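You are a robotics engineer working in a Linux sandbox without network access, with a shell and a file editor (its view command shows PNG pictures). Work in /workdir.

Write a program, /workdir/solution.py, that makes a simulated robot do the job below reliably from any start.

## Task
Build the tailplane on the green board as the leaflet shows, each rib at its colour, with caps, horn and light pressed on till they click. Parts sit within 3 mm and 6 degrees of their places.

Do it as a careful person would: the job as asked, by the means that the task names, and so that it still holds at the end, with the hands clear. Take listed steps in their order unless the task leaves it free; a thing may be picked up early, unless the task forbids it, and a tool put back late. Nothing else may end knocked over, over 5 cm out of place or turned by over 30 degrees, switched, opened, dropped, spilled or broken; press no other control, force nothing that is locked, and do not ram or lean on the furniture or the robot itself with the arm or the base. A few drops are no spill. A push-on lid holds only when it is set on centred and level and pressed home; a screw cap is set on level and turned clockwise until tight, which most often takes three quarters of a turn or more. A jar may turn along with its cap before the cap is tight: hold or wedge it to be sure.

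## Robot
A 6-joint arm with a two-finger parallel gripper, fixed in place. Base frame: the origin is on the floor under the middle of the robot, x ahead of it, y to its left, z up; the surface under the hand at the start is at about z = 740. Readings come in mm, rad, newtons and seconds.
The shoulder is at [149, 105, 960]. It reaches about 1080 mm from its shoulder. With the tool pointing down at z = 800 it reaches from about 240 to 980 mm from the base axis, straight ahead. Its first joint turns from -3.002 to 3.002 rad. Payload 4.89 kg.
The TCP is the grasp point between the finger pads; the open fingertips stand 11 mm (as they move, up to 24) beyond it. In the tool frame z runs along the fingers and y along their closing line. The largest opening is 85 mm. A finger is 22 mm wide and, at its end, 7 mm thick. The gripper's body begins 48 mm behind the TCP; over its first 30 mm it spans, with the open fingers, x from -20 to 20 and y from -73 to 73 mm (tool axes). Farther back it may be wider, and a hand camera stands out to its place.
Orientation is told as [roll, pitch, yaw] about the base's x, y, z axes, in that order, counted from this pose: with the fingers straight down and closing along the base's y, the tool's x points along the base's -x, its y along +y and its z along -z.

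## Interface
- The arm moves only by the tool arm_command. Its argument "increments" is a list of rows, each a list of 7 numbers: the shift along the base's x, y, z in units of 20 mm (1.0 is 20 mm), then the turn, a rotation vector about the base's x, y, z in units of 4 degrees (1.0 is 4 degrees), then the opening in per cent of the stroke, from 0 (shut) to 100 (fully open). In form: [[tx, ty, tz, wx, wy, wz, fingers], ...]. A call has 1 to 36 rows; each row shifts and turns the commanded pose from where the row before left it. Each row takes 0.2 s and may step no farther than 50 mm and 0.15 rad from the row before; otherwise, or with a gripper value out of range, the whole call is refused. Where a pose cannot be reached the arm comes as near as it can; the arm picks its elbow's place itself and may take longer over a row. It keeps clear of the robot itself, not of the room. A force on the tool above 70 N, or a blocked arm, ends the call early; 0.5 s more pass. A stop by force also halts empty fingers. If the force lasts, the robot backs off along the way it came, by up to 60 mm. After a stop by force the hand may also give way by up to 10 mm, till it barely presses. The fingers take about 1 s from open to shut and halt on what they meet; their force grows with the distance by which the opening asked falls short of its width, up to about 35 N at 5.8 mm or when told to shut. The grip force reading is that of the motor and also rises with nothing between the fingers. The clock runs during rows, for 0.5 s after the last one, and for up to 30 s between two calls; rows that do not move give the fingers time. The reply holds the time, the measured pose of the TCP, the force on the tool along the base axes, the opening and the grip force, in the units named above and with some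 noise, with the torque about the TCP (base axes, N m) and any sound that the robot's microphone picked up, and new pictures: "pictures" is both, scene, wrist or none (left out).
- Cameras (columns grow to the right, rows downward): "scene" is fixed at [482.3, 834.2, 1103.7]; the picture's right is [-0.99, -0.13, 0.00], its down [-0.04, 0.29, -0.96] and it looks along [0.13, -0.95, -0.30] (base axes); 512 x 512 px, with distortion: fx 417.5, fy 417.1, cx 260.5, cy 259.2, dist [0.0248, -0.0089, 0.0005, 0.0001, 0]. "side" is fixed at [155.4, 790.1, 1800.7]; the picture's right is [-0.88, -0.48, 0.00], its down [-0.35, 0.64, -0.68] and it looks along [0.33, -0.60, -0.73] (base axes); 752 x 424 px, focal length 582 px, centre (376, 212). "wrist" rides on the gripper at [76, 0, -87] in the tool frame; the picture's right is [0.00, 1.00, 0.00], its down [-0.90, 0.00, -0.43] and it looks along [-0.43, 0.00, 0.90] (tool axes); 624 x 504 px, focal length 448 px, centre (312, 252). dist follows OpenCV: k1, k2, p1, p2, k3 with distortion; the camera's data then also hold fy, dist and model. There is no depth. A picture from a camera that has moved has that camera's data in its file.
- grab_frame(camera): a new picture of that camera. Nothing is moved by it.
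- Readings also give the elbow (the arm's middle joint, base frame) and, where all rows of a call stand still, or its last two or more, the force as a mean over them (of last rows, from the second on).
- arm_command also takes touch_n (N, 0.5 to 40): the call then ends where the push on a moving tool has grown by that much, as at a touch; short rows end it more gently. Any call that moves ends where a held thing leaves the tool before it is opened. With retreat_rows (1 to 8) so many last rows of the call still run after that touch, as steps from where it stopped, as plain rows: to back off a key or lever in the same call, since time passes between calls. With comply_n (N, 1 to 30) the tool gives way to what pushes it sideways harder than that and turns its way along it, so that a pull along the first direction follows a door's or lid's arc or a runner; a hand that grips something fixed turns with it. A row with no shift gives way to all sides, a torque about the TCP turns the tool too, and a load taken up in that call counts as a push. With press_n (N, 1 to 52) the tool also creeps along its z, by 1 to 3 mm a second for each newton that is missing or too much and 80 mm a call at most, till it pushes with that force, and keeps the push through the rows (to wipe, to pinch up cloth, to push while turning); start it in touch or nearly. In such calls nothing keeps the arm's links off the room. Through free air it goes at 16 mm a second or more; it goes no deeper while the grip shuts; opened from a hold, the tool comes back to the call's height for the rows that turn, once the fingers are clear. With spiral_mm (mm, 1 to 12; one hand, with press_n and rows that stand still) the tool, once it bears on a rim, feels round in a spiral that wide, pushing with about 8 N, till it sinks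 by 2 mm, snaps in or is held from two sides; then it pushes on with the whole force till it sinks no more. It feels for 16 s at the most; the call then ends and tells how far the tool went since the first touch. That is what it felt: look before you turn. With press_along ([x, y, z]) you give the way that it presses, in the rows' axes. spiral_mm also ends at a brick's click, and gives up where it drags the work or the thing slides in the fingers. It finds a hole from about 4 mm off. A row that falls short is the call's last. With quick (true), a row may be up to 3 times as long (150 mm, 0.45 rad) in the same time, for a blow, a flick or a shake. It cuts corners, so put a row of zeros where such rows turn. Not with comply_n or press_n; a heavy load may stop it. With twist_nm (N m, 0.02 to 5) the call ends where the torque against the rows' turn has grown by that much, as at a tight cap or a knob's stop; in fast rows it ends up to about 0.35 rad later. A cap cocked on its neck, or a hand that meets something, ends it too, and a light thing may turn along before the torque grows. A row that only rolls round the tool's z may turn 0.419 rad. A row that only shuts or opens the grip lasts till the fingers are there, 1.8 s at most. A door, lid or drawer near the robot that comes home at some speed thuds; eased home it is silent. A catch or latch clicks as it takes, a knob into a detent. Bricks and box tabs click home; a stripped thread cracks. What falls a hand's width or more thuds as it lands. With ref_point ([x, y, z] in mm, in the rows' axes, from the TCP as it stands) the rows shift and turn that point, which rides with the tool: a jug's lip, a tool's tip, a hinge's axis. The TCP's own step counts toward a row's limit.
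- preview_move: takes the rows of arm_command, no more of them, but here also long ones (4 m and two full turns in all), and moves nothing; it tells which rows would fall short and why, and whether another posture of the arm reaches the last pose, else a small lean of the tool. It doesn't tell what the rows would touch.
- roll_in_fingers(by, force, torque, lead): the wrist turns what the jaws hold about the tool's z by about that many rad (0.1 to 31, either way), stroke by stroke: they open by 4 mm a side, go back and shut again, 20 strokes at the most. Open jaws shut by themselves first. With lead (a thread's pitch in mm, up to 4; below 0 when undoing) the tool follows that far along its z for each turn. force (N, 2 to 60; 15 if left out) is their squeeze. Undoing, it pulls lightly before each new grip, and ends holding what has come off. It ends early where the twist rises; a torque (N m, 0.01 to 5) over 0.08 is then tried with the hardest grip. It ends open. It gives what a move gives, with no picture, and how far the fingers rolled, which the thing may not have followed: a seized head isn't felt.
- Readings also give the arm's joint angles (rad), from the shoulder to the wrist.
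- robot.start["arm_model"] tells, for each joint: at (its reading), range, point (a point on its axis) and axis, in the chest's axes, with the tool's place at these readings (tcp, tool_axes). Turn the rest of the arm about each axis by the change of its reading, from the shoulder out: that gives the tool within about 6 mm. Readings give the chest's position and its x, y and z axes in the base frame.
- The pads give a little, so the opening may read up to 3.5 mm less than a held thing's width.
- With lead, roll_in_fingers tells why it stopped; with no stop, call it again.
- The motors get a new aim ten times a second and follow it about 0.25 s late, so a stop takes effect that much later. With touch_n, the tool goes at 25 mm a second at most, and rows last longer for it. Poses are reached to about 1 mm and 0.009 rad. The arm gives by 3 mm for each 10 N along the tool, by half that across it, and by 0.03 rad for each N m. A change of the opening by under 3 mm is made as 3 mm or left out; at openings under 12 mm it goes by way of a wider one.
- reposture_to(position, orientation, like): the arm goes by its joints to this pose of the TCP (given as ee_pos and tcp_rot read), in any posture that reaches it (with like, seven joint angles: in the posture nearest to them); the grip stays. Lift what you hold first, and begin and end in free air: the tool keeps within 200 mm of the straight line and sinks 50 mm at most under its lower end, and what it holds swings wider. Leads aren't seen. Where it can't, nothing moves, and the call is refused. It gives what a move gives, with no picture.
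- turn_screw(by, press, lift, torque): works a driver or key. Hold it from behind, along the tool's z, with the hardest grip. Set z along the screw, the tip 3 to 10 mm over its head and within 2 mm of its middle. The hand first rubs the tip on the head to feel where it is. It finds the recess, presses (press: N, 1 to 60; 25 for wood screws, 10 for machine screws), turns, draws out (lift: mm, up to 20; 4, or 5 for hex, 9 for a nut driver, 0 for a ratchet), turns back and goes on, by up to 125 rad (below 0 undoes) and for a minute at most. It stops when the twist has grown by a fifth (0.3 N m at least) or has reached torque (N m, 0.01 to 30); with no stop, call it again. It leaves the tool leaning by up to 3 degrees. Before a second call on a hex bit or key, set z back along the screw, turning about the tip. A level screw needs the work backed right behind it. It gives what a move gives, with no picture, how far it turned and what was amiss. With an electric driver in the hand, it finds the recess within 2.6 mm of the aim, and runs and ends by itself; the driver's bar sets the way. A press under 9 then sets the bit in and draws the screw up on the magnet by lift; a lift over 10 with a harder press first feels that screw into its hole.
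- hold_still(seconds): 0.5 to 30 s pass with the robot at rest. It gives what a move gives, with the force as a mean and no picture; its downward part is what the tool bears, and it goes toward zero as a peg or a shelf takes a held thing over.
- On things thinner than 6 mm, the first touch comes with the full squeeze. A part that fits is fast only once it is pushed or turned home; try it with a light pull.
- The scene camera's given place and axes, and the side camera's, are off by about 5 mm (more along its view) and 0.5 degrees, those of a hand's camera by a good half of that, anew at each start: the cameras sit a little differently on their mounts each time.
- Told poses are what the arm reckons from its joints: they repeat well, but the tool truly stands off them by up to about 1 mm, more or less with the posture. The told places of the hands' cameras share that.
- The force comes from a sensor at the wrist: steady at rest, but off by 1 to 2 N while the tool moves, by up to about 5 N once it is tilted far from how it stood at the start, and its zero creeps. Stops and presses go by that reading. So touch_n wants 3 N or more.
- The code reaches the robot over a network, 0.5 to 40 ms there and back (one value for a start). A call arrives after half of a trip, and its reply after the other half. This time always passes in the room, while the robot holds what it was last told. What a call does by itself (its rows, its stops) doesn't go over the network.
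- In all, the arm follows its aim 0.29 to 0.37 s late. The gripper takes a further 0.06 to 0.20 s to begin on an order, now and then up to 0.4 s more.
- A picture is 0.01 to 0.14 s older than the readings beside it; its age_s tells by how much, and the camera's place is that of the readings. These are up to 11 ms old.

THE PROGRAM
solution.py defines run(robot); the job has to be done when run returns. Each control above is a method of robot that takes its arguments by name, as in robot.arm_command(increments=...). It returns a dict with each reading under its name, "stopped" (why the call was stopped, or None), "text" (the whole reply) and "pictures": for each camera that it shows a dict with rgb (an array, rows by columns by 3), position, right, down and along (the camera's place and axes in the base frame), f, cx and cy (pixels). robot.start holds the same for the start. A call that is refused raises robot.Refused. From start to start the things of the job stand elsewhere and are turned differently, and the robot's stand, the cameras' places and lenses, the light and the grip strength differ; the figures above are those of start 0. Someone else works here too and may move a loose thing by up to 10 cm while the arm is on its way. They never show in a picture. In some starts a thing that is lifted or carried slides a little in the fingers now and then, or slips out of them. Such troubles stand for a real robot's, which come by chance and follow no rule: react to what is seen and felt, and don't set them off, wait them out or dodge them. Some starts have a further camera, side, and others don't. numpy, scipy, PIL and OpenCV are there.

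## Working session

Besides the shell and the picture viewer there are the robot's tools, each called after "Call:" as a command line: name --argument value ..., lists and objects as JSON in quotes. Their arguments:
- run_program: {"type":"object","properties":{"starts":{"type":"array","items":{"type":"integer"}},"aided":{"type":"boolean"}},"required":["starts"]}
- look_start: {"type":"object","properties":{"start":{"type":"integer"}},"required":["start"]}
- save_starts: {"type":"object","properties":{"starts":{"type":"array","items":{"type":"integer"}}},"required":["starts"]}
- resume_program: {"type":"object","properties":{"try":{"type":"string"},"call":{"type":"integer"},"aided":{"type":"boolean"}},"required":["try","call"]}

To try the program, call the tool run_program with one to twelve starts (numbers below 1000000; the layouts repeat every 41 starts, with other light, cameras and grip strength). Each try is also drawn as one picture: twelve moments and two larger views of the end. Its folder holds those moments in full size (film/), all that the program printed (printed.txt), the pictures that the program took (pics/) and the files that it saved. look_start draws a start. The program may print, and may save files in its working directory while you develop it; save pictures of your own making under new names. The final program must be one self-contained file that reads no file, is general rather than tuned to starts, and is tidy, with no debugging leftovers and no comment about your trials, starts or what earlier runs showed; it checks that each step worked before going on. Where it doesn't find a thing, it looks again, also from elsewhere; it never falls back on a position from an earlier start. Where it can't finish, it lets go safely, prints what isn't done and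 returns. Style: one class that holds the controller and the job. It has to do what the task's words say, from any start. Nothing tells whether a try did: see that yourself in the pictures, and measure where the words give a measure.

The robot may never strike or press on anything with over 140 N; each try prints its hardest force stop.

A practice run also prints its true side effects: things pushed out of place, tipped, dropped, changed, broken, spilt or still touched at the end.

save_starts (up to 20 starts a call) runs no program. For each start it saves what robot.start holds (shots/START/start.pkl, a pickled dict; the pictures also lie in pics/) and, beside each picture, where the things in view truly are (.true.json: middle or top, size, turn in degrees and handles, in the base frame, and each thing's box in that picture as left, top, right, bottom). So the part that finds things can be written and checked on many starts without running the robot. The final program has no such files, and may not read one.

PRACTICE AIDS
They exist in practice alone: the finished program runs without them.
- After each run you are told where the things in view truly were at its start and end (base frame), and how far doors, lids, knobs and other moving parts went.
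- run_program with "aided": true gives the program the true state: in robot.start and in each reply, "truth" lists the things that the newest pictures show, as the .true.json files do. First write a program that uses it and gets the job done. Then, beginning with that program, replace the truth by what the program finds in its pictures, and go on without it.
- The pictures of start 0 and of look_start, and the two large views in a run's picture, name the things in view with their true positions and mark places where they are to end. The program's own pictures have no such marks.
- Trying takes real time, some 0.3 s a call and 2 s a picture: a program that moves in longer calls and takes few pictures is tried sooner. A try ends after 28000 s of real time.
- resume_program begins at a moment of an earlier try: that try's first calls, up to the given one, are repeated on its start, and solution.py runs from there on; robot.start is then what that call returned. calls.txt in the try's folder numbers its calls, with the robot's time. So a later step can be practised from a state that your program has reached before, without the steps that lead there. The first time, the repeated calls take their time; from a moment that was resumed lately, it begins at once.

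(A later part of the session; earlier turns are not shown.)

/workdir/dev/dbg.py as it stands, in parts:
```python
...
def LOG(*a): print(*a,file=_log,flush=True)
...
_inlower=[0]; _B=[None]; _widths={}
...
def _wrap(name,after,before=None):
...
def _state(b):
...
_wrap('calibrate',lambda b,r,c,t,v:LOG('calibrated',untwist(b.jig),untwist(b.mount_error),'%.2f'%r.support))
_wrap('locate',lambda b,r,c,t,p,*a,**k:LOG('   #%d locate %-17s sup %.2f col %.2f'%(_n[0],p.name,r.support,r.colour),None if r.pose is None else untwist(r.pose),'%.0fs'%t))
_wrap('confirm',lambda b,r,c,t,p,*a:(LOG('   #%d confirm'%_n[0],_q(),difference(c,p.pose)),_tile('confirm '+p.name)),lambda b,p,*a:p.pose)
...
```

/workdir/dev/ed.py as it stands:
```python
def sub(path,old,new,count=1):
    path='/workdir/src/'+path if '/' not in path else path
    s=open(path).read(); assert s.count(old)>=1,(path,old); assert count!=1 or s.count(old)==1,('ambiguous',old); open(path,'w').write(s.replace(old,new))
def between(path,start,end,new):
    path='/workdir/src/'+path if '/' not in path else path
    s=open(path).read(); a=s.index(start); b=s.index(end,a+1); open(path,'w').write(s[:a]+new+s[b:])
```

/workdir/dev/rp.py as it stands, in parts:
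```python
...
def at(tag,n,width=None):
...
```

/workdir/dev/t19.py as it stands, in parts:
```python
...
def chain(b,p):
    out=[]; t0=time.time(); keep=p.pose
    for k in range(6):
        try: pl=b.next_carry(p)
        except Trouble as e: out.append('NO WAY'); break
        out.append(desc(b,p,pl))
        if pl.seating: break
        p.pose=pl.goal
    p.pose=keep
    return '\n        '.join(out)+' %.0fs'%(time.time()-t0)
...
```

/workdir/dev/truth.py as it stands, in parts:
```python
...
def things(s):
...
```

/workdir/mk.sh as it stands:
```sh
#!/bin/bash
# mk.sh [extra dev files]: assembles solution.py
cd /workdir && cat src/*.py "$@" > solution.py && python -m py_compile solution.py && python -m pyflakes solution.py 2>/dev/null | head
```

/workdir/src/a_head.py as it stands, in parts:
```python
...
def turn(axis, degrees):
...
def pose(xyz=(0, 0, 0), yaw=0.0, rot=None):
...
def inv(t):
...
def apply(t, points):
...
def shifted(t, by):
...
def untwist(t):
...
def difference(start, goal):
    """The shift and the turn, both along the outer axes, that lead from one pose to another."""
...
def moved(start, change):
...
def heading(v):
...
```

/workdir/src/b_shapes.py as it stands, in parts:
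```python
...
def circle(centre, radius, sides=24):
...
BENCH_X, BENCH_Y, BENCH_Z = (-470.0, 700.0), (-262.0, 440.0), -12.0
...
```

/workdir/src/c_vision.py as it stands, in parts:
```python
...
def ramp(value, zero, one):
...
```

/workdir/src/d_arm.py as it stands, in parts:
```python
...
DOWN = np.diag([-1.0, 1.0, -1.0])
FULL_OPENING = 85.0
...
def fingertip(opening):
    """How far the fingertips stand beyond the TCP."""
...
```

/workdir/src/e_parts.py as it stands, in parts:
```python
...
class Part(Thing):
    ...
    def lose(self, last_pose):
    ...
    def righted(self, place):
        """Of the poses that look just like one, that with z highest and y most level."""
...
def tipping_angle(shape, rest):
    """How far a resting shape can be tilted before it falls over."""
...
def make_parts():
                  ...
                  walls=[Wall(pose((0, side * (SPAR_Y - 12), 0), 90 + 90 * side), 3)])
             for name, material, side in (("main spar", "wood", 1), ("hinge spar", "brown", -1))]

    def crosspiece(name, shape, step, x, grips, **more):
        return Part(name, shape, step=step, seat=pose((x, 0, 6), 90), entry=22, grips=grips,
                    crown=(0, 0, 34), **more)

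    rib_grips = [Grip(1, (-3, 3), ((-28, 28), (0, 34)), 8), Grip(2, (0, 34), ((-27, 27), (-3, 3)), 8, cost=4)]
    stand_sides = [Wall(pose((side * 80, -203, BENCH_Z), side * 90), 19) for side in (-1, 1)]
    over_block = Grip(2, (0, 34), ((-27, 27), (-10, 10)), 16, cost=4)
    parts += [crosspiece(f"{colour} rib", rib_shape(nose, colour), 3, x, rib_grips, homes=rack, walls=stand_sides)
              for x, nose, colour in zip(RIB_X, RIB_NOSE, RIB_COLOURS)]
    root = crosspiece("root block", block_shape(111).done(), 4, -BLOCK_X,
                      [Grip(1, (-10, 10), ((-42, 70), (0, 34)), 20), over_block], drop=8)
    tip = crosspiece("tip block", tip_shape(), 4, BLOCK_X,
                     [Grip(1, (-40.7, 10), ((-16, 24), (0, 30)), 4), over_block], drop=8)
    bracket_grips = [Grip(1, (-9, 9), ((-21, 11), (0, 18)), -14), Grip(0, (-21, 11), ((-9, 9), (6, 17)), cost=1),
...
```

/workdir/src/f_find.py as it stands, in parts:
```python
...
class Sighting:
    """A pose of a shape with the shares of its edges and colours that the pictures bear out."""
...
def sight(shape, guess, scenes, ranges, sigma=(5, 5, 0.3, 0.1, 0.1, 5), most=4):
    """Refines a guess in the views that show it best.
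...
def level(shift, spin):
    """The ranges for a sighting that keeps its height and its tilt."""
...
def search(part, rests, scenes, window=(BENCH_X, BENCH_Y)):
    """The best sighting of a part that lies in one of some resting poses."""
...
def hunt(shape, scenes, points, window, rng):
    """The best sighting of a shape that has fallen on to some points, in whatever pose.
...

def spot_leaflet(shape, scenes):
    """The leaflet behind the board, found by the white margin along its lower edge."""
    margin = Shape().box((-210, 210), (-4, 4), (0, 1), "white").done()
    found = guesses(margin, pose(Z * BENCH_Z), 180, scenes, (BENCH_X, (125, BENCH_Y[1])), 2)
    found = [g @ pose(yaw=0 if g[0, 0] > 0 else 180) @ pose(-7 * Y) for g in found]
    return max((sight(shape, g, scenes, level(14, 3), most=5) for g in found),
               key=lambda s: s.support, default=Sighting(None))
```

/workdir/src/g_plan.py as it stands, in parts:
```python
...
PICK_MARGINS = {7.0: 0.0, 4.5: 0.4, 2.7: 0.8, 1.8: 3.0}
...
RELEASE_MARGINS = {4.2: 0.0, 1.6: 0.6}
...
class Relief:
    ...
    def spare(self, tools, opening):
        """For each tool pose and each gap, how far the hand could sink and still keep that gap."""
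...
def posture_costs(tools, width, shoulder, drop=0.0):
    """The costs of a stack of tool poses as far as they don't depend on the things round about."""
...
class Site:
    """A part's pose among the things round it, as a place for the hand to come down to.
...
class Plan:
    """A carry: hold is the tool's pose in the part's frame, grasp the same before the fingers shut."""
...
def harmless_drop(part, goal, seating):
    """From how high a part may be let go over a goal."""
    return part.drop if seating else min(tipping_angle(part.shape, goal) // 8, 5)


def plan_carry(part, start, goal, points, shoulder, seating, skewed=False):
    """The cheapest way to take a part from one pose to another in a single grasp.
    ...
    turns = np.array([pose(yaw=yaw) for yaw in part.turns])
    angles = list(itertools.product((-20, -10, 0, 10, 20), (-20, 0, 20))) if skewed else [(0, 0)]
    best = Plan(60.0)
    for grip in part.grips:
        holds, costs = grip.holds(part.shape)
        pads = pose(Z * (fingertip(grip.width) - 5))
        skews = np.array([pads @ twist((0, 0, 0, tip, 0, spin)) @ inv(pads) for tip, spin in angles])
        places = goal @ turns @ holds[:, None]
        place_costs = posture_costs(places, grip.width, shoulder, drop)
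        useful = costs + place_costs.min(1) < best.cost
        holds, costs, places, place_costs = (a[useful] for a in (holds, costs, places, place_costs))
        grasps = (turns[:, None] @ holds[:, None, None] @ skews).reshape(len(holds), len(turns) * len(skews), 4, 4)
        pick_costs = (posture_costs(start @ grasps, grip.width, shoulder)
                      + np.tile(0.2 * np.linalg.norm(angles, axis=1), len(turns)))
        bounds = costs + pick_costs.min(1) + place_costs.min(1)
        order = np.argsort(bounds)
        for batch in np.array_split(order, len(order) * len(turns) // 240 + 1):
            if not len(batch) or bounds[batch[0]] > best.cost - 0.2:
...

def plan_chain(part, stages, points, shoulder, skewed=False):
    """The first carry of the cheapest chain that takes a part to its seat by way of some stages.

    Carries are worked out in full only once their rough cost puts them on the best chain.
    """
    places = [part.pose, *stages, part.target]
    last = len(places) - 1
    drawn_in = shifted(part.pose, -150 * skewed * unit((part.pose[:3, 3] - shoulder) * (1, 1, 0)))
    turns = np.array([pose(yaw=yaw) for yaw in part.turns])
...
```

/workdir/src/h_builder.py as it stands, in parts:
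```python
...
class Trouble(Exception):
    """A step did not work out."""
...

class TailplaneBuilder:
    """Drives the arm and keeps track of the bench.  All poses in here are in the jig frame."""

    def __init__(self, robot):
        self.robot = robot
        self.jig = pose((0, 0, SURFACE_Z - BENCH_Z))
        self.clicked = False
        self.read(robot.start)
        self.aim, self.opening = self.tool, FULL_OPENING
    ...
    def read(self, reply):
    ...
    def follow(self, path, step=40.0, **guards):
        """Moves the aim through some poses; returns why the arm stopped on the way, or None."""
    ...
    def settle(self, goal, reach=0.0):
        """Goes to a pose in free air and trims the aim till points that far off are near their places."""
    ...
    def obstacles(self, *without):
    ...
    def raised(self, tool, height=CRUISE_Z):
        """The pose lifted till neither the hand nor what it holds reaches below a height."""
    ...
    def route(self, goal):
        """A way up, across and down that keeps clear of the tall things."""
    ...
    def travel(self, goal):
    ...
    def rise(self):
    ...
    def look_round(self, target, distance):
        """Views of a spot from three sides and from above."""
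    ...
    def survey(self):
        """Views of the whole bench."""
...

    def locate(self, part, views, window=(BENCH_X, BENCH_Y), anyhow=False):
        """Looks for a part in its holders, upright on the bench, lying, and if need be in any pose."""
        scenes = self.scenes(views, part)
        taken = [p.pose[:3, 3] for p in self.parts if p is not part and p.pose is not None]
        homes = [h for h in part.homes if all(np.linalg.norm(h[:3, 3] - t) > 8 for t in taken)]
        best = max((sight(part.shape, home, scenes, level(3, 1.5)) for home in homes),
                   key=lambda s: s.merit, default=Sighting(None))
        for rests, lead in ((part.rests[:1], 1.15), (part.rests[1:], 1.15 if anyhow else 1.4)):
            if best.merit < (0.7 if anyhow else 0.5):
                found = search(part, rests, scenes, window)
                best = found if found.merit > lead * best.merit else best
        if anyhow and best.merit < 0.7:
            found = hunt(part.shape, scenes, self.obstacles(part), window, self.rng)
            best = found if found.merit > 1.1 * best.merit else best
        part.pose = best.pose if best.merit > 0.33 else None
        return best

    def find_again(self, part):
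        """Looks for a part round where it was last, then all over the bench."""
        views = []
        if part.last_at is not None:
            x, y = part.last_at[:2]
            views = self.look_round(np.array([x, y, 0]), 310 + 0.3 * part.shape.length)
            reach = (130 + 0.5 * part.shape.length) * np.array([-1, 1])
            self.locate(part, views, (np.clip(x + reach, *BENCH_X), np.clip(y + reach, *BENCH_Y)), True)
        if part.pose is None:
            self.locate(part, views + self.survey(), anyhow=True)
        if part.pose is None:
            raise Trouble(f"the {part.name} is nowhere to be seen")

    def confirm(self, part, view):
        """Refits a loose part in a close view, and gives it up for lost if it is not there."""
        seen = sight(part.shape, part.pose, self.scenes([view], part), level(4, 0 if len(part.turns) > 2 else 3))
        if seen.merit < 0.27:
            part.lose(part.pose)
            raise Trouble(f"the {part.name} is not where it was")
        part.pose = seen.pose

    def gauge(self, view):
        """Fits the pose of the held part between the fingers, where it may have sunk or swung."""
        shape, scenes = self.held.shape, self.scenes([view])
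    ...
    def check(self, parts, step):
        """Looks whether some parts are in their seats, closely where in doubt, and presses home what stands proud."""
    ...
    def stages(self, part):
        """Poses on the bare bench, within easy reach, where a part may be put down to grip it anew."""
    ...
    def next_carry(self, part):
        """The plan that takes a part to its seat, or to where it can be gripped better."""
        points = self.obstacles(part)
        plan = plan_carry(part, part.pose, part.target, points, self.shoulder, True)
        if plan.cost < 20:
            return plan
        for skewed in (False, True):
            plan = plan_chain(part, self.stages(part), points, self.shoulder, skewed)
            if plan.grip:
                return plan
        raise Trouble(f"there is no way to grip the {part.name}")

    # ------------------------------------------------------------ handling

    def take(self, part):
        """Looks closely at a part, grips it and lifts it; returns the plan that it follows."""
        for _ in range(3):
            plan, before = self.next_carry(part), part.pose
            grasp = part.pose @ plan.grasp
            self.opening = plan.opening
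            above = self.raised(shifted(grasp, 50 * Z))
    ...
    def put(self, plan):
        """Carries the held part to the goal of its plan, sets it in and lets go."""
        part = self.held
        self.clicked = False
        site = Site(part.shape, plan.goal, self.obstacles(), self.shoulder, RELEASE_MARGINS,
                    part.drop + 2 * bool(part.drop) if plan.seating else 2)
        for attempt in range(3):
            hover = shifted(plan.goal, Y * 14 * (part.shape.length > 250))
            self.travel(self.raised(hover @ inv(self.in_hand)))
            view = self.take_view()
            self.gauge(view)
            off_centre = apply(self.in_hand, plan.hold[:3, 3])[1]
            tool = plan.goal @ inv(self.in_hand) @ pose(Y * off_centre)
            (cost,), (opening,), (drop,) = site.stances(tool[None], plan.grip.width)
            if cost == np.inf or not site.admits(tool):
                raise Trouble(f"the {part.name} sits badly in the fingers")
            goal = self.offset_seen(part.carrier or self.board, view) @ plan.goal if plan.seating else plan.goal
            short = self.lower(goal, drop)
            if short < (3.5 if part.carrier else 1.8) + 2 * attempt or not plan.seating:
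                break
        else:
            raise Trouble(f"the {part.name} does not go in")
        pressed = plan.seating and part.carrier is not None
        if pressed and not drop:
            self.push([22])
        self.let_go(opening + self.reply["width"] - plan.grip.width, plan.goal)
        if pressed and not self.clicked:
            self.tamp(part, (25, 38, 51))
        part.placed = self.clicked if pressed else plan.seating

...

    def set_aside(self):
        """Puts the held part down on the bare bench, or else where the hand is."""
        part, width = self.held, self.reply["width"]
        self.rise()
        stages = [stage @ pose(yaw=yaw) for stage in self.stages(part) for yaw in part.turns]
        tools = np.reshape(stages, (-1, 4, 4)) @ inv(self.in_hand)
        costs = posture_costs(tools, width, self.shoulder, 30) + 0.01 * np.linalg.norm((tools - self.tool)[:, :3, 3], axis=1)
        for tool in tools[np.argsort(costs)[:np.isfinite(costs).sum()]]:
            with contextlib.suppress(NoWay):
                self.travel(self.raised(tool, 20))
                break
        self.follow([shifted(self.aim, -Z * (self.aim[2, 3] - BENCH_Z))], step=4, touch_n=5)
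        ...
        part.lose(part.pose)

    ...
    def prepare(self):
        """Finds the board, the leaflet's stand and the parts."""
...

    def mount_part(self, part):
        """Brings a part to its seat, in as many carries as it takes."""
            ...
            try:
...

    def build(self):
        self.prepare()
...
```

```bash
cd /workdir/dev && python - <<'E'
from ed import *
between('h_builder.py','    def locate(','    def confirm(','''    def locate(self, part, views, window=(BENCH_X, BENCH_Y), anyhow=False):
        """Looks for a part in its holders, upright on the bench, lying, and if need be in any pose."""
        scenes = self.scenes(views, part)
        taken = [p.pose[:3, 3] for p in self.parts if p is not part and p.pose is not None]
        homes = [h for h in part.homes if all(np.linalg.norm(h[:3, 3] - t) > 8 for t in taken)]
        best = max((sight(part.shape, home, scenes, level(3, 1.5)) for home in homes),
                   key=lambda s: s.merit, default=Sighting(None))
        for rests, lead in ((part.rests[:1], 1.15), (part.rests[1:], 1.15 if anyhow else 1.4)):
            if best.merit < (0.7 if anyhow else 0.5):
                found = search(part, rests, scenes, window)
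                best = found if found.merit > lead * best.merit else best
        if anyhow and best.merit < 0.7:
            found = steadied(part, hunt(part.shape, scenes, self.obstacles(part), window, self.rng), scenes)
            best = found if found.merit > 1.1 * best.merit else best
        part.pose = part.righted(best.pose) if best.merit > 0.33 else None
        return best.merit

    def find_again(self, part):
        """Looks for a part round where it was last, then all over the bench, and at last closely."""
        def around(spot, reach):
            return [np.clip((at - reach, at + reach), *limits) for at, limits in zip(spot, (BENCH_X, BENCH_Y))]

        views, merit, length = [], 0.0, part.shape.length
        if part.last_at is not None:
            views = self.look_round(part.last_at * (1, 1, 0), 310 + 0.3 * length)
            self.review(views, part.last_at)
            merit = self.locate(part, views, around(part.last_at, 130 + 0.5 * length), True)
        if merit < 0.4:
            merit = self.locate(part, views + self.survey(), anyhow=True)
        if part.pose is not None and (merit < 0.6 or length < 60):
            spot = apply(part.pose, part.shape.middle)
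            self.locate(part, self.look_round(spot, 170 + 0.5 * length), around(spot, 30 + 0.5 * length), True)
        if part.pose is None:
            raise Trouble(f"the {part.name} is nowhere to be seen")

    def review(self, views, spot):
        """Refits the loose parts near a spot, and looks for those that have gone."""
        for part in self.parts:
            if part.placed or part.pose is None or np.linalg.norm(
                    (apply(part.pose, part.shape.points) - spot)[:, :2], axis=1).min() > 110:
                continue
            seen = sight(part.shape, part.pose, self.scenes(views, part), level(4, 2))
            if seen.merit > 0.3:
                part.pose = seen.pose
            else:
                part.lose(part.pose)
                self.locate(part, views)

''')
sub('f_find.py','def spot_leaflet','''def steadied(part, seen, scenes):
    """A sighting, or the nearest one with the tilt of a resting pose if that fits about as well."""
    if seen.pose is None:
        return seen
    place = part.righted(seen.pose)
    up = max(((rest @ pose(yaw=yaw))[2, :3] for rest in part.rests for yaw in part.turns), key=lambda u: u @ place[2, :3])
    pivot = pose(apply(place, part.shape.middle))
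    guess = pivot @ pose(rot=Rotation.align_vectors([Z], [place[:3, :3] @ up])[0].as_matrix()) @ inv(pivot) @ place
    rested = sight(part.shape, guess, scenes, (2, 2, 2, 0, 0, 500 / part.shape.length), (3, 3, 2, 0.1, 0.1, 15))
    return rested if rested.merit > 0.93 * seen.merit else seen


def spot_leaflet''')
between('h_builder.py','''        for skewed in (False, True):
            plan = plan_chain''','    # ------------------------------------------------------------ handling','''        for skewed in (False, True):
            plans = [plan_chain(part, self.stages(part), points, self.shoulder, skewed)]
            if not plans[0].grip:
                plans += [plan_to_wall(part, wall, side, points, self.shoulder, skewed)
                          for wall in part.walls for side in (0, 180)]
            plan = min(plans, key=lambda plan: plan.cost)
            if plan.grip:
                return plan
        raise NoGrip(f"there is no way to grip the {part.name}")

''')
sub('g_plan.py','def plan_chain','''def plan_to_wall(part, wall, side, points, shoulder, skewed):
    """The carry that lays a part flat before a wall, with its underside towards it."""
    middle, thickness = part.shape.middle, np.ptp(part.shape.corners[:, 1])
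    goal = wall.foot @ pose((0, wall.gap, thickness / 2), rot=turn(X, -90) @ turn(Z, side)) @ pose(-middle * (1, 1, 0))
    if KDTree(points[points[:, 2] > wall.foot[2, 3] + 1]).query(apply(goal, part.shape.skin))[0].min() < 2:
        return Plan()
    plan = plan_carry(part, part.pose, goal, points, shoulder, False, skewed)
    plan.wall = wall
    return plan


def plan_drag(part, points, shoulder, rng):
    """A pose of the shut hand on top of a part, and a shift that takes the part away from other things."""
    own = apply(part.pose, part.shape.skin)
    site = Site(part.shape, part.pose, points, shoulder, PICK_MARGINS)
    beside = KDTree(points[points[:, 2] > own[:, 2].min() + 3])
    shifts = np.c_[circle((0, 0), 24, 16), np.zeros(16)]
    gains = np.array([np.mean([np.minimum(beside.query(own[::7] + share * shift)[0], 20) ** 0.3 for share in (0.15, 0.5, 1)])
                      for shift in shifts]) - 9 * (own[:, 1].mean() + shifts[:, 1] < BENCH_Y[0] + 25)
    shift = shifts[np.argmax(gains + rng.normal(0, 0.15 * gains[gains > 0].std(), 16))]
    spots = rng.choice(own, 1200) + rng.normal(0, 4, (1200, 3)) * (1, 1, 0)
    tools = np.array([pose(spot + 60 * Z, rot=turn(Z, rng.uniform(0, 360)) @ turn(Y, rng.normal(0, 12)) @ DOWN)
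                      for spot in spots])
    tools[:, 2, 3] -= site.everything.spare(tools, 0.0)[:, 0]
    ends = tools + pose(shift / 2) - np.eye(4)
    room = np.minimum(site.others.spare(tools, 0.0)[:, 1], site.others.spare(ends, 0.0)[:, 1])
    tips = tools[:, :3, 3] + fingertip(0) * tools[:, :3, 2]
    costs = (posture_costs(tools, 0.0, shoulder) + np.linalg.norm((tips - own.mean(0))[:, :2], axis=1) * 30 / part.shape.length
             + 3 * ramp(room, 5, 1) + np.where(room > 1, 0, np.inf))
    return (tools[costs.argmin()], shift) if np.isfinite(costs.min()) else (None, None)


def plan_chain''')
sub('h_builder.py','''class TailplaneBuilder:''','''class NoGrip(Trouble):
    """A part can't be gripped as it lies."""


class TailplaneBuilder:''')
sub('h_builder.py','''        site = Site(part.shape, plan.goal, self.obstacles(), self.shoulder, RELEASE_MARGINS,
                    part.drop + 2 * bool(part.drop) if plan.seating else 2)''','''        most = harmless_drop(part, plan.goal, plan.seating)
        site = Site(part.shape, plan.goal, self.obstacles(), self.shoulder, RELEASE_MARGINS, most + 2 * (most > 0))''')
sub('g_plan.py','min(tipping_angle(part.shape, goal) // 8, 5)','np.clip(tipping_angle(part.shape, goal) // 8, 1, 5)')
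sub('h_builder.py','''    def set_aside(self):''','''    def stand_up(self, part, wall):
        """Pushes a flat part against a wall with one finger and rolls it upright there."""
        thickness, height = np.ptp(part.shape.corners, axis=0)[1:]
        along = apply(inv(wall.foot) @ part.pose, X * part.grips[1].best)[0]
        spot, away = (along, height - FULL_OPENING / 2, fingertip(FULL_OPENING) + 2.2), wall.foot[:3, 1]
        tools = np.array([wall.foot @ pose(spot, rot=turn(Z, yaw) @ DOWN) for yaw in (0, 180)])
        tool = tools[posture_costs(tools, FULL_OPENING, self.shoulder).argmin()]
        start = shifted(tool, away * (wall.gap + 4))
        part.lose(part.pose)
        self.opening = FULL_OPENING
        self.travel(shifted(start, 35 * Z))
        self.settle(shifted(start, 20 * Z))
        if self.follow([start, start], step=5, touch_n=7):
            raise Trouble(f"the fingers met something beside the {part.name}")
        self.follow([shifted(tool, -4 * away)] * 2, step=3, touch_n=7)
        radius, contact = height - 2.2, self.tool
        arc = [shifted(contact, away * ((thickness - 2.2) * np.sin(a) + radius * np.cos(a) - height)
                       + Z * (radius * np.sin(a) + 2.2 * np.cos(a) - 2.2)) for a in np.radians(np.linspace(0, 86, 22))]
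        self.follow(arc[:1] + arc + arc[-1:] + [shifted(arc[-1], 6 * Z)], step=3)
        self.rise()

    def drag(self, part):
        """Draws a part a little way into the open, with the shut fingers on top of it."""
        tool, shift = plan_drag(part, self.obstacles(part), self.shoulder, self.rng)
        part.lose(part.pose)
        if tool is None:
            raise Trouble(f"the {part.name} is out of reach")
        self.opening = 0.0
        self.travel(shifted(tool, 25 * Z))
        self.follow([shifted(tool, -4 * Z)] * 2, step=3, touch_n=4)
        self.aim = self.tool
        self.follow([shifted(self.tool, -1.5 * Z), shifted(self.tool, shift - 1.5 * Z)], step=3, touch_n=14)
        self.rise()

    def set_aside(self):''')
between('h_builder.py','    def mount_part(','    def build(','''    def carry(self, part):
        """Brings a part to its seat or, failing that, to where it is easier to get at."""
        if part.pose is None:
            self.find_again(part)
        try:
            plan = self.take(part)
        except NoGrip:
            return self.drag(part)
        self.put(plan)
        if plan.wall:
            self.stand_up(part, plan.wall)

    def mount_part(self, part):
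        """Carries a part till it is in its seat or has given trouble too often."""
        troubles = 0
        for _ in range(12):
            try:
                self.carry(part)
            except Trouble as trouble:
                print(f"Trouble: {trouble}.")
                troubles += 1
                if self.held is not None:
                    self.set_aside()
                self.rise()
            if part.placed or troubles > 4:
                return

''')
sub('/workdir/dev/dbg.py',"""_wrap('locate',lambda b,r,c,t,p,*a,**k:LOG('   #%d locate %-17s sup %.2f col %.2f'%(_n[0],p.name,r.support,r.colour),None if r.pose is None else untwist(r.pose),'%.0fs'%t))""",
"""_wrap('locate',lambda b,r,c,t,p,*a,**k:LOG('   #%d locate %-17s %.2f'%(_n[0],p.name,r),*([] if p.pose is None else [apply(p.pose,p.shape.middle).round(),'up',p.pose[2,:3].round(2).tolist(),'yaw %.0f'%heading(p.pose[:,0])]),'%.0fs'%t))
for _k in('stand_up','drag'): _wrap(_k,lambda *a:_inlower.__setitem__(0,0),lambda b,p,*a,_k=_k:(LOG('   #%d %s'%(_n[0],_k),p.name),_state(b),_inlower.__setitem__(0,2)))""")
E
cat > e9.py <<'E'

# drops parts on purpose and lets the program recover
import random as _random
def _drop(b,plan,share):
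    part=b.held; hover=b.raised(plan.goal@inv(b.in_hand)); path=b.route(hover)
    poses=[b.aim]
    for g in path:
        s=poses[-1]; c=difference(s,g); n=int(max(np.linalg.norm(c[:3])/40,np.linalg.norm(c[3:])/7.5))+1
        poses+=[moved(s,c*(i+1)/n) for i in range(n)]
    k=max(2,int(share*(len(poses)-1))); poses=(poses+[poses[-1]]*3)[max(0,k+3-36):k+4]
    if np.linalg.norm((poses[0]-b.aim)[:3,3])>1: b.follow([poses[0]])
    ch=[difference(b.jig@p,b.jig@q) for p,q in zip(poses,poses[1:])]
    rows=[[*c[:3]/20,*c[3:]/4,0.0 if i<len(ch)-4 else min(100,(b.reply['width']+14)/0.85)] for i,c in enumerate(ch)]
    b.opening=rows[-1][-1]*0.85; b.read(b.robot.arm_command(increments=np.array(rows).tolist())); b.aim=poses[-1]
    b.held=None; part.lose(poses[-3]@b.in_hand); LOG('   FORCED DROP',part.name,'%.2f'%share,part.last_at)
_put=TailplaneBuilder.put; _dropped=set(); _rng=[None]
def _put2(b,plan):
    p=b.held
    if p.name in _todo and p.name not in _dropped:
        _dropped.add(p.name); _drop(b,plan,_rng[0].uniform(0.15,0.95)); raise Trouble('x')
    _put(b,plan)
TailplaneBuilder.put=_put2; _todo=set()
def _build(b):
    _rng[0]=rng=_random.Random(int(b.robot.start['ee_pos'][0]*10)+SEED)
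    _todo.update(p.name for p in b.parts if re.search(DROP,p.name) and rng.random()<SHARE)
    b.prepare()
    for step in sorted({p.step for p in b.parts}):
        due=[p for p in b.parts if p.step<=step]
        if step>LAST: break
        for _ in range(2):
            for p in due:
                if not p.placed and not hasattr(p,'failed'):
                    b.mount_part(p)
                    if not p.placed: p.failed=True; LOG('GAVE UP',p.name); print('GAVE UP',p.name)
            b.check(due,step)
            if all(p.placed or hasattr(p,'failed') for p in due): break
        if sum(hasattr(p,'failed') for p in due)>1: break
TailplaneBuilder.build=_build
_print=print
def print(*a,**k):
    if k or not str(a[0]).startswith('Trouble'): _print(*a,**k)
E
echo "DROP,SHARE,SEED,LAST='spar|red|green rib|white',1,0,3" > p.py
cd .. && ./mk.sh dev/dbg.py dev/p.py dev/e9.py; cd dev; export OMP_NUM_THREADS=1;  (timeout 300 python t19.py 'main|yellow rib' > /tmp/o1.txt 2>&1 &); timeout 400 python t19.py 'root cap|light|horn'; cat /tmp/o1.txt
```

```text
root cap up [ 1. -0.  0.] 
        [1 ax1 w16/30 tip[-2, 0, 2] lean 0>0 -> up[1, 0, 0] at[-2, -202]]
        [26 ax1 w16/30 tip[-2, 0, 12] lean 20>70 -> SEAT] 18s
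root cap up [-0.2  0.  -1. ] 
        [18 ax1 w16/25 tip[2, 1, 3] lean 50>30 -> up[-1, -1, 0] at[-2, -202]]
        [26 ax1 w16/30 tip[2, 1, 12] lean 20>70 -> SEAT] 17s
light up [ 1.  0. -0.] 
        [19 ax1 w18/32 tip[-2, 0, 12] lean 20>70 -> SEAT] 1s
light up [-0.2 -0.  -1. ] 
        [12 ax1 w18/32 tip[2, 0, 6] lean 60>20 -> up[-1, 0, 0] at[214, -226]]
        [18 ax1 w18/32 tip[2, 0, 14] lean 20>70 -> SEAT] 7s
horn up [ 0.   1.  -0.2] 
        [21 ax0 w24/38 tip[0, 2, -1] lean 52>50 -> up[0, 0, 1] at[214, -226]]
        [0 ax1 w6/20 tip[0, 0, 10] lean 0>0 -> SEAT] 3s
horn up [ 0.  0. -1.] 
        [14 ax0 w24/38 tip[0, -2, 7] lean 40>38 -> up[0, -1, 0] at[214, -226]]
        [21 ax0 w24/38 tip[0, -2, -1] lean 52>50 -> up[0, 0, 1] at[214, -226]]
        [0 ax1 w6/20 tip[0, 0, 10] lean 0>0 -> SEAT] 8s
horn up [-1.   0.  -0.2] 
        [20 ax1 w6/20 tip[-2, 0, 18] lean 44>60 -> SEAT] 2s
main spar up [0. 1. 0.] 
        [6 ax2 w28/42 tip[0, -2, 14] lean 0>0 -> up[0, 1, 0] at[0, 6]]
        [6 ax2 w28/42 tip[0, -2, 14] lean 0>0 -> up[0, 1, 0] at[0, 6]]
        [6 ax2 w28/42 tip[0, -2, 14] lean 0>0 -> up[0, 1, 0] at[0, 6]]
        [6 ax2 w28/42 tip[0, -2, 14] lean 0>0 -> up[0, 1, 0] at[0, 6]]
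        [6 ax2 w28/42 tip[0, -2, 14] lean 0>0 -> up[0, 1, 0] at[0, 6]]
        [6 ax2 w28/42 tip[0, -2, 14] lean 0>0 -> up[0, 1, 0] at[0, 6]] 6s
main spar up [ 0.  0. -1.] 
        NO WAY 2s
yellow rib up [-0.  1.  0.] 
        [8 ax2 w34/48 tip[-12, 0, 17] lean 0>0 -> up[0, 1, 0] at[-44, -203]]
        [8 ax2 w34/48 tip[-12, 0, 17] lean 0>0 -> up[0, 1, 0] at[-44, -203]]
        [8 ax2 w34/48 tip[-12, 0, 17] lean 0>0 -> up[0, 1, 0] at[-44, -203]]
        [8 ax2 w34/48 tip[-12, 0, 17] lean 0>0 -> up[0, 1, 0] at[-44, -203]]
        [8 ax2 w34/48 tip[-12, 0, 17] lean 0>0 -> up[0, 1, 0] at[-44, -203]]
        [8 ax2 w34/48 tip[-12, 0, 17] lean 0>0 -> up[0, 1, 0] at[-44, -203]] 7s
yellow rib up [-0. -1.  0.] 
        [8 ax2 w34/48 tip[-12, 0, 17] lean 0>0 -> up[0, -1, 0] at[44, -203]]
        [8 ax2 w34/48 tip[-12, 0, 17] lean 0>0 -> up[0, -1, 0] at[44, -203]]
        [8 ax2 w34/48 tip[-12, 0, 17] lean 0>0 -> up[0, -1, 0] at[44, -203]]
        [8 ax2 w34/48 tip[-12, 0, 17] lean 0>0 -> up[0, -1, 0] at[44, -203]]
        [8 ax2 w34/48 tip[-12, 0, 17] lean 0>0 -> up[0, -1, 0] at[44, -203]]
        [8 ax2 w34/48 tip[-12, 0, 17] lean 0>0 -> up[0, -1, 0] at[44, -203]] 6s
yellow rib up [-0. -0. -1.] 
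        NO WAY 2s
```

```bash
cd /workdir/dev && python - <<'E'
from ed import *
sub('e_parts.py','side * 90), 19)','side * 90), 22)')
sub('g_plan.py','''        place_costs = posture_costs(places, grip.width, shoulder, drop)
''','''        place_costs = posture_costs(places, grip.width, shoulder, drop) + 22 * seating * (1 + places[..., 2, 2])
''')
sub('/workdir/dev/t19.py','if pl.seating: break','if pl.seating or pl.wall: break')
E
cd .. && ./mk.sh dev/dbg.py dev/p.py dev/e9.py; cd dev; export OMP_NUM_THREADS=1;  timeout 400 python t19.py 'root cap|light|horn|root br'
```

```text
root bracket up [0. 1. 0.] 
        [38 ax0 w32/36 tip[-5, 2, 12] lean 60>30 -> SEAT] 2s
root bracket up [ 0. -1.  0.] 
        [26 ax0 w32/46 tip[-5, 2, 17] lean 30>60 -> up[0, 0, 1] at[10, -202]]
        [2 ax0 w32/46 tip[-5, 0, 10] lean 0>0 -> SEAT] 2s
root bracket up [-0.2 -0.  -1. ] 
        [11 ax1 w18/32 tip[-4, 0, 12] lean 30>50 -> up[-1, 0, 0] at[-2, -202]]
        [14 ax1 w18/32 tip[-1, 0, 9] lean 50>40 -> up[0, 0, 1] at[-2, -178]]
        [2 ax0 w32/46 tip[-5, 0, 10] lean 0>0 -> SEAT] 7s
root bracket up [-1.  0.  0.] 
        [14 ax1 w18/32 tip[-1, 0, 9] lean 50>40 -> up[0, 0, 1] at[10, -202]]
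        [2 ax0 w32/46 tip[-5, 0, 10] lean 0>0 -> SEAT] 2s
root cap up [ 1. -0.  0.] 
        [1 ax1 w16/30 tip[-2, 0, 2] lean 0>0 -> up[1, 0, 0] at[-2, -202]]
        [21 ax1 w16/30 tip[4, 0, 4] lean 60>30 -> up[0, 0, 1] at[-2, -202]]
        [2 ax1 w16/30 tip[0, 0, 4] lean 0>0 -> SEAT] 26s
root cap up [-0.2  0.  -1. ] 
        [18 ax1 w16/25 tip[2, 1, 2] lean 50>30 -> up[-1, 0, 0] at[-2, -202]]
        [21 ax1 w16/30 tip[-3, -2, 4] lean 60>30 -> up[0, 0, 1] at[-2, -202]]
        [2 ax1 w16/30 tip[0, 0, 4] lean 0>0 -> SEAT] 22s
light up [ 1.  0. -0.] 
        [28 ax1 w18/32 tip[6, 0, 6] lean 60>30 -> SEAT] 7s
light up [-0.2 -0.  -1. ] 
        [12 ax1 w18/32 tip[2, 0, 6] lean 60>20 -> up[-1, 0, 0] at[214, -226]]
        [28 ax1 w18/32 tip[-6, 0, 6] lean 60>30 -> SEAT] 15s
horn up [ 0.   1.  -0.2] 
        [21 ax0 w24/38 tip[0, 2, -1] lean 52>50 -> up[0, 0, 1] at[214, -226]]
        [0 ax1 w6/20 tip[0, 0, 10] lean 0>0 -> SEAT] 2s
horn up [ 0.  0. -1.] 
        [14 ax0 w24/38 tip[0, -2, 7] lean 40>38 -> up[0, -1, 0] at[214, -226]]
        [21 ax0 w24/38 tip[0, -2, -1] lean 52>50 -> up[0, 0, 1] at[214, -226]]
        [0 ax1 w6/20 tip[0, 0, 10] lean 0>0 -> SEAT] 6s
horn up [-1.   0.  -0.2] 
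        [31 ax1 w6/20 tip[-2, 0, 18] lean 44>60 -> SEAT] 2s
```

Call:
run_program --starts '[3,5]'

```text
start 3: the program ran to its end; ended at 2011 s after 822 calls; force stops 0; side effects: none; picture: runs/017_start3/film.png
truly, at the start (base frame, mm): main spar middle [645.0, -50.0, 758.0], turned -90.0 degrees; hinge spar middle [689.0, -50.0, 758.0], turned -90.0 degrees; red rib middle [726.0, 304.0, 761.0], turned -90.0 degrees; yellow rib middle [724.0, 193.0, 761.0], turned -90.0 degrees; green rib middle [721.0, 378.0, 761.0], turned -90.0 degrees; blue rib middle [719.0, 267.0, 761.0], turned -90.0 degrees; black rib middle [716.0, 341.0, 761.0], turned -90.0 degrees; white rib middle [714.0, 230.0, 761.0], turned -90.0 degrees; root block middle [912.0, 274.0, 757.0], turned -91.0 degrees; tip block middle [1020.0, 339.0, 760.0], turned 92.0 degrees; hinge bracket middle [1018.0, 6.0, 754.0], turned 149.0 degrees; hinge bracket middle [871.0, 204.0, 754.0], turned 13.0 degrees; elevator middle [943.0, -497.0, 746.0], turned -17.0 degrees; stringer middle [793.0, -276.0, 745.0], turned -6.0 degrees; stringer middle [849.0, -340.0, 745.0], turned -3.0 degrees; leading edge rod middle [840.0, -381.0, 750.0], turned 0.0 degrees
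truly, at the end (base frame, mm): main spar middle [890.0, -50.0, 766.0], turned -90.0 degrees; hinge spar middle [720.0, -67.0, 744.0], turned -90.0 degrees; red rib middle [881.0, 77.0, 775.0], turned -90.0 degrees; yellow rib middle [878.0, 26.0, 774.0], turned -90.0 degrees; green rib middle [876.0, -25.0, 774.0], turned -90.0 degrees; blue rib middle [874.0, -76.0, 774.0], turned -90.0 degrees; black rib middle [871.0, -126.0, 774.0], turned -90.0 degrees; white rib middle [869.0, -178.0, 774.0], turned -90.0 degrees; root block middle [912.0, 275.0, 757.0], turned -93.0 degrees; tip block middle [1020.0, 339.0, 760.0], turned 92.0 degrees; hinge bracket middle [1018.0, 6.0, 754.0], turned 149.0 degrees; hinge bracket middle [876.0, 203.0, 754.0], turned 10.0 degrees; elevator middle [943.0, -497.0, 746.0], turned -17.0 degrees; stringer middle [793.0, -276.0, 745.0], turned -6.0 degrees; stringer middle [849.0, -340.0, 745.0], turned -3.0 degrees; leading edge rod middle [840.0, -381.0, 750.0], turned 0.0 degrees
GAVE UP hinge spar
Not in place: hinge spar, red rib, yellow rib, green rib, blue rib, black rib, white rib, root block, tip block, root bracket, tip bracket, elevator, root cap, tip cap, front stringer, rear stringer, leading edge rod, light, horn.

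start 5: the program ran to its end; ended at 1246 s after 487 calls; force stops 0; side effects: none; picture: runs/017_start5/film.png
truly, at the start (base frame, mm): main spar middle [595.0, -150.0, 758.0], turned -90.0 degrees; hinge spar middle [639.0, -150.0, 758.0], turned -90.0 degrees; red rib middle [676.0, 204.0, 761.0], turned -90.0 degrees; yellow rib middle [674.0, 93.0, 761.0], turned -90.0 degrees; green rib middle [671.0, 278.0, 761.0], turned -90.0 degrees; blue rib middle [669.0, 167.0, 761.0], turned -90.0 degrees; black rib middle [666.0, 241.0, 761.0], turned -90.0 degrees; white rib middle [664.0, 130.0, 761.0], turned -90.0 degrees; root block middle [875.0, 187.0, 757.0], turned -98.0 degrees; tip block middle [940.0, 275.0, 760.0], turned 72.0 degrees; hinge bracket middle [848.0, 130.0, 754.0], turned -90.0 degrees; hinge bracket middle [855.0, 93.0, 754.0], turned 94.0 degrees; elevator middle [846.0, -568.0, 746.0], turned 7.0 degrees; stringer middle [867.0, -373.0, 745.0], turned -1.0 degrees; stringer middle [808.0, -438.0, 745.0], turned -1.0 degrees; leading edge rod middle [790.0, -481.0, 750.0], turned 0.0 degrees
truly, at the end (base frame, mm): main spar middle [840.0, -149.0, 766.0], turned -90.0 degrees; hinge spar middle [770.0, -149.0, 766.0], turned -90.0 degrees; red rib middle [831.0, -22.0, 775.0], turned -90.0 degrees; yellow rib middle [829.0, -73.0, 775.0], turned -90.0 degrees; green rib middle [601.0, -87.0, 743.0], turned -16.0 degrees; blue rib middle [824.0, -175.0, 775.0], turned -90.0 degrees; black rib middle [821.0, -225.0, 775.0], turned -90.0 degrees; white rib middle [820.0, -277.0, 775.0], turned -90.0 degrees; root block middle [875.0, 187.0, 757.0], turned -98.0 degrees; tip block middle [940.0, 275.0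, 760.0], turned 72.0 degrees; hinge bracket middle [848.0, 130.0, 754.0], turned -90.0 degrees; hinge bracket middle [855.0, 96.0, 754.0], turned 90.0 degrees; elevator middle [846.0, -568.0, 746.0], turned 7.0 degrees; stringer middle [867.0, -373.0, 745.0], turned -1.0 degrees; stringer middle [808.0, -438.0, 745.0], turned -1.0 degrees; leading edge rod middle [790.0, -481.0, 750.0], turned 0.0 degrees
GAVE UP green rib
Not in place: green rib, root block, tip block, root bracket, tip bracket, elevator, root cap, tip cap, front stringer, rear stringer, leading edge rod, light, horn.
```

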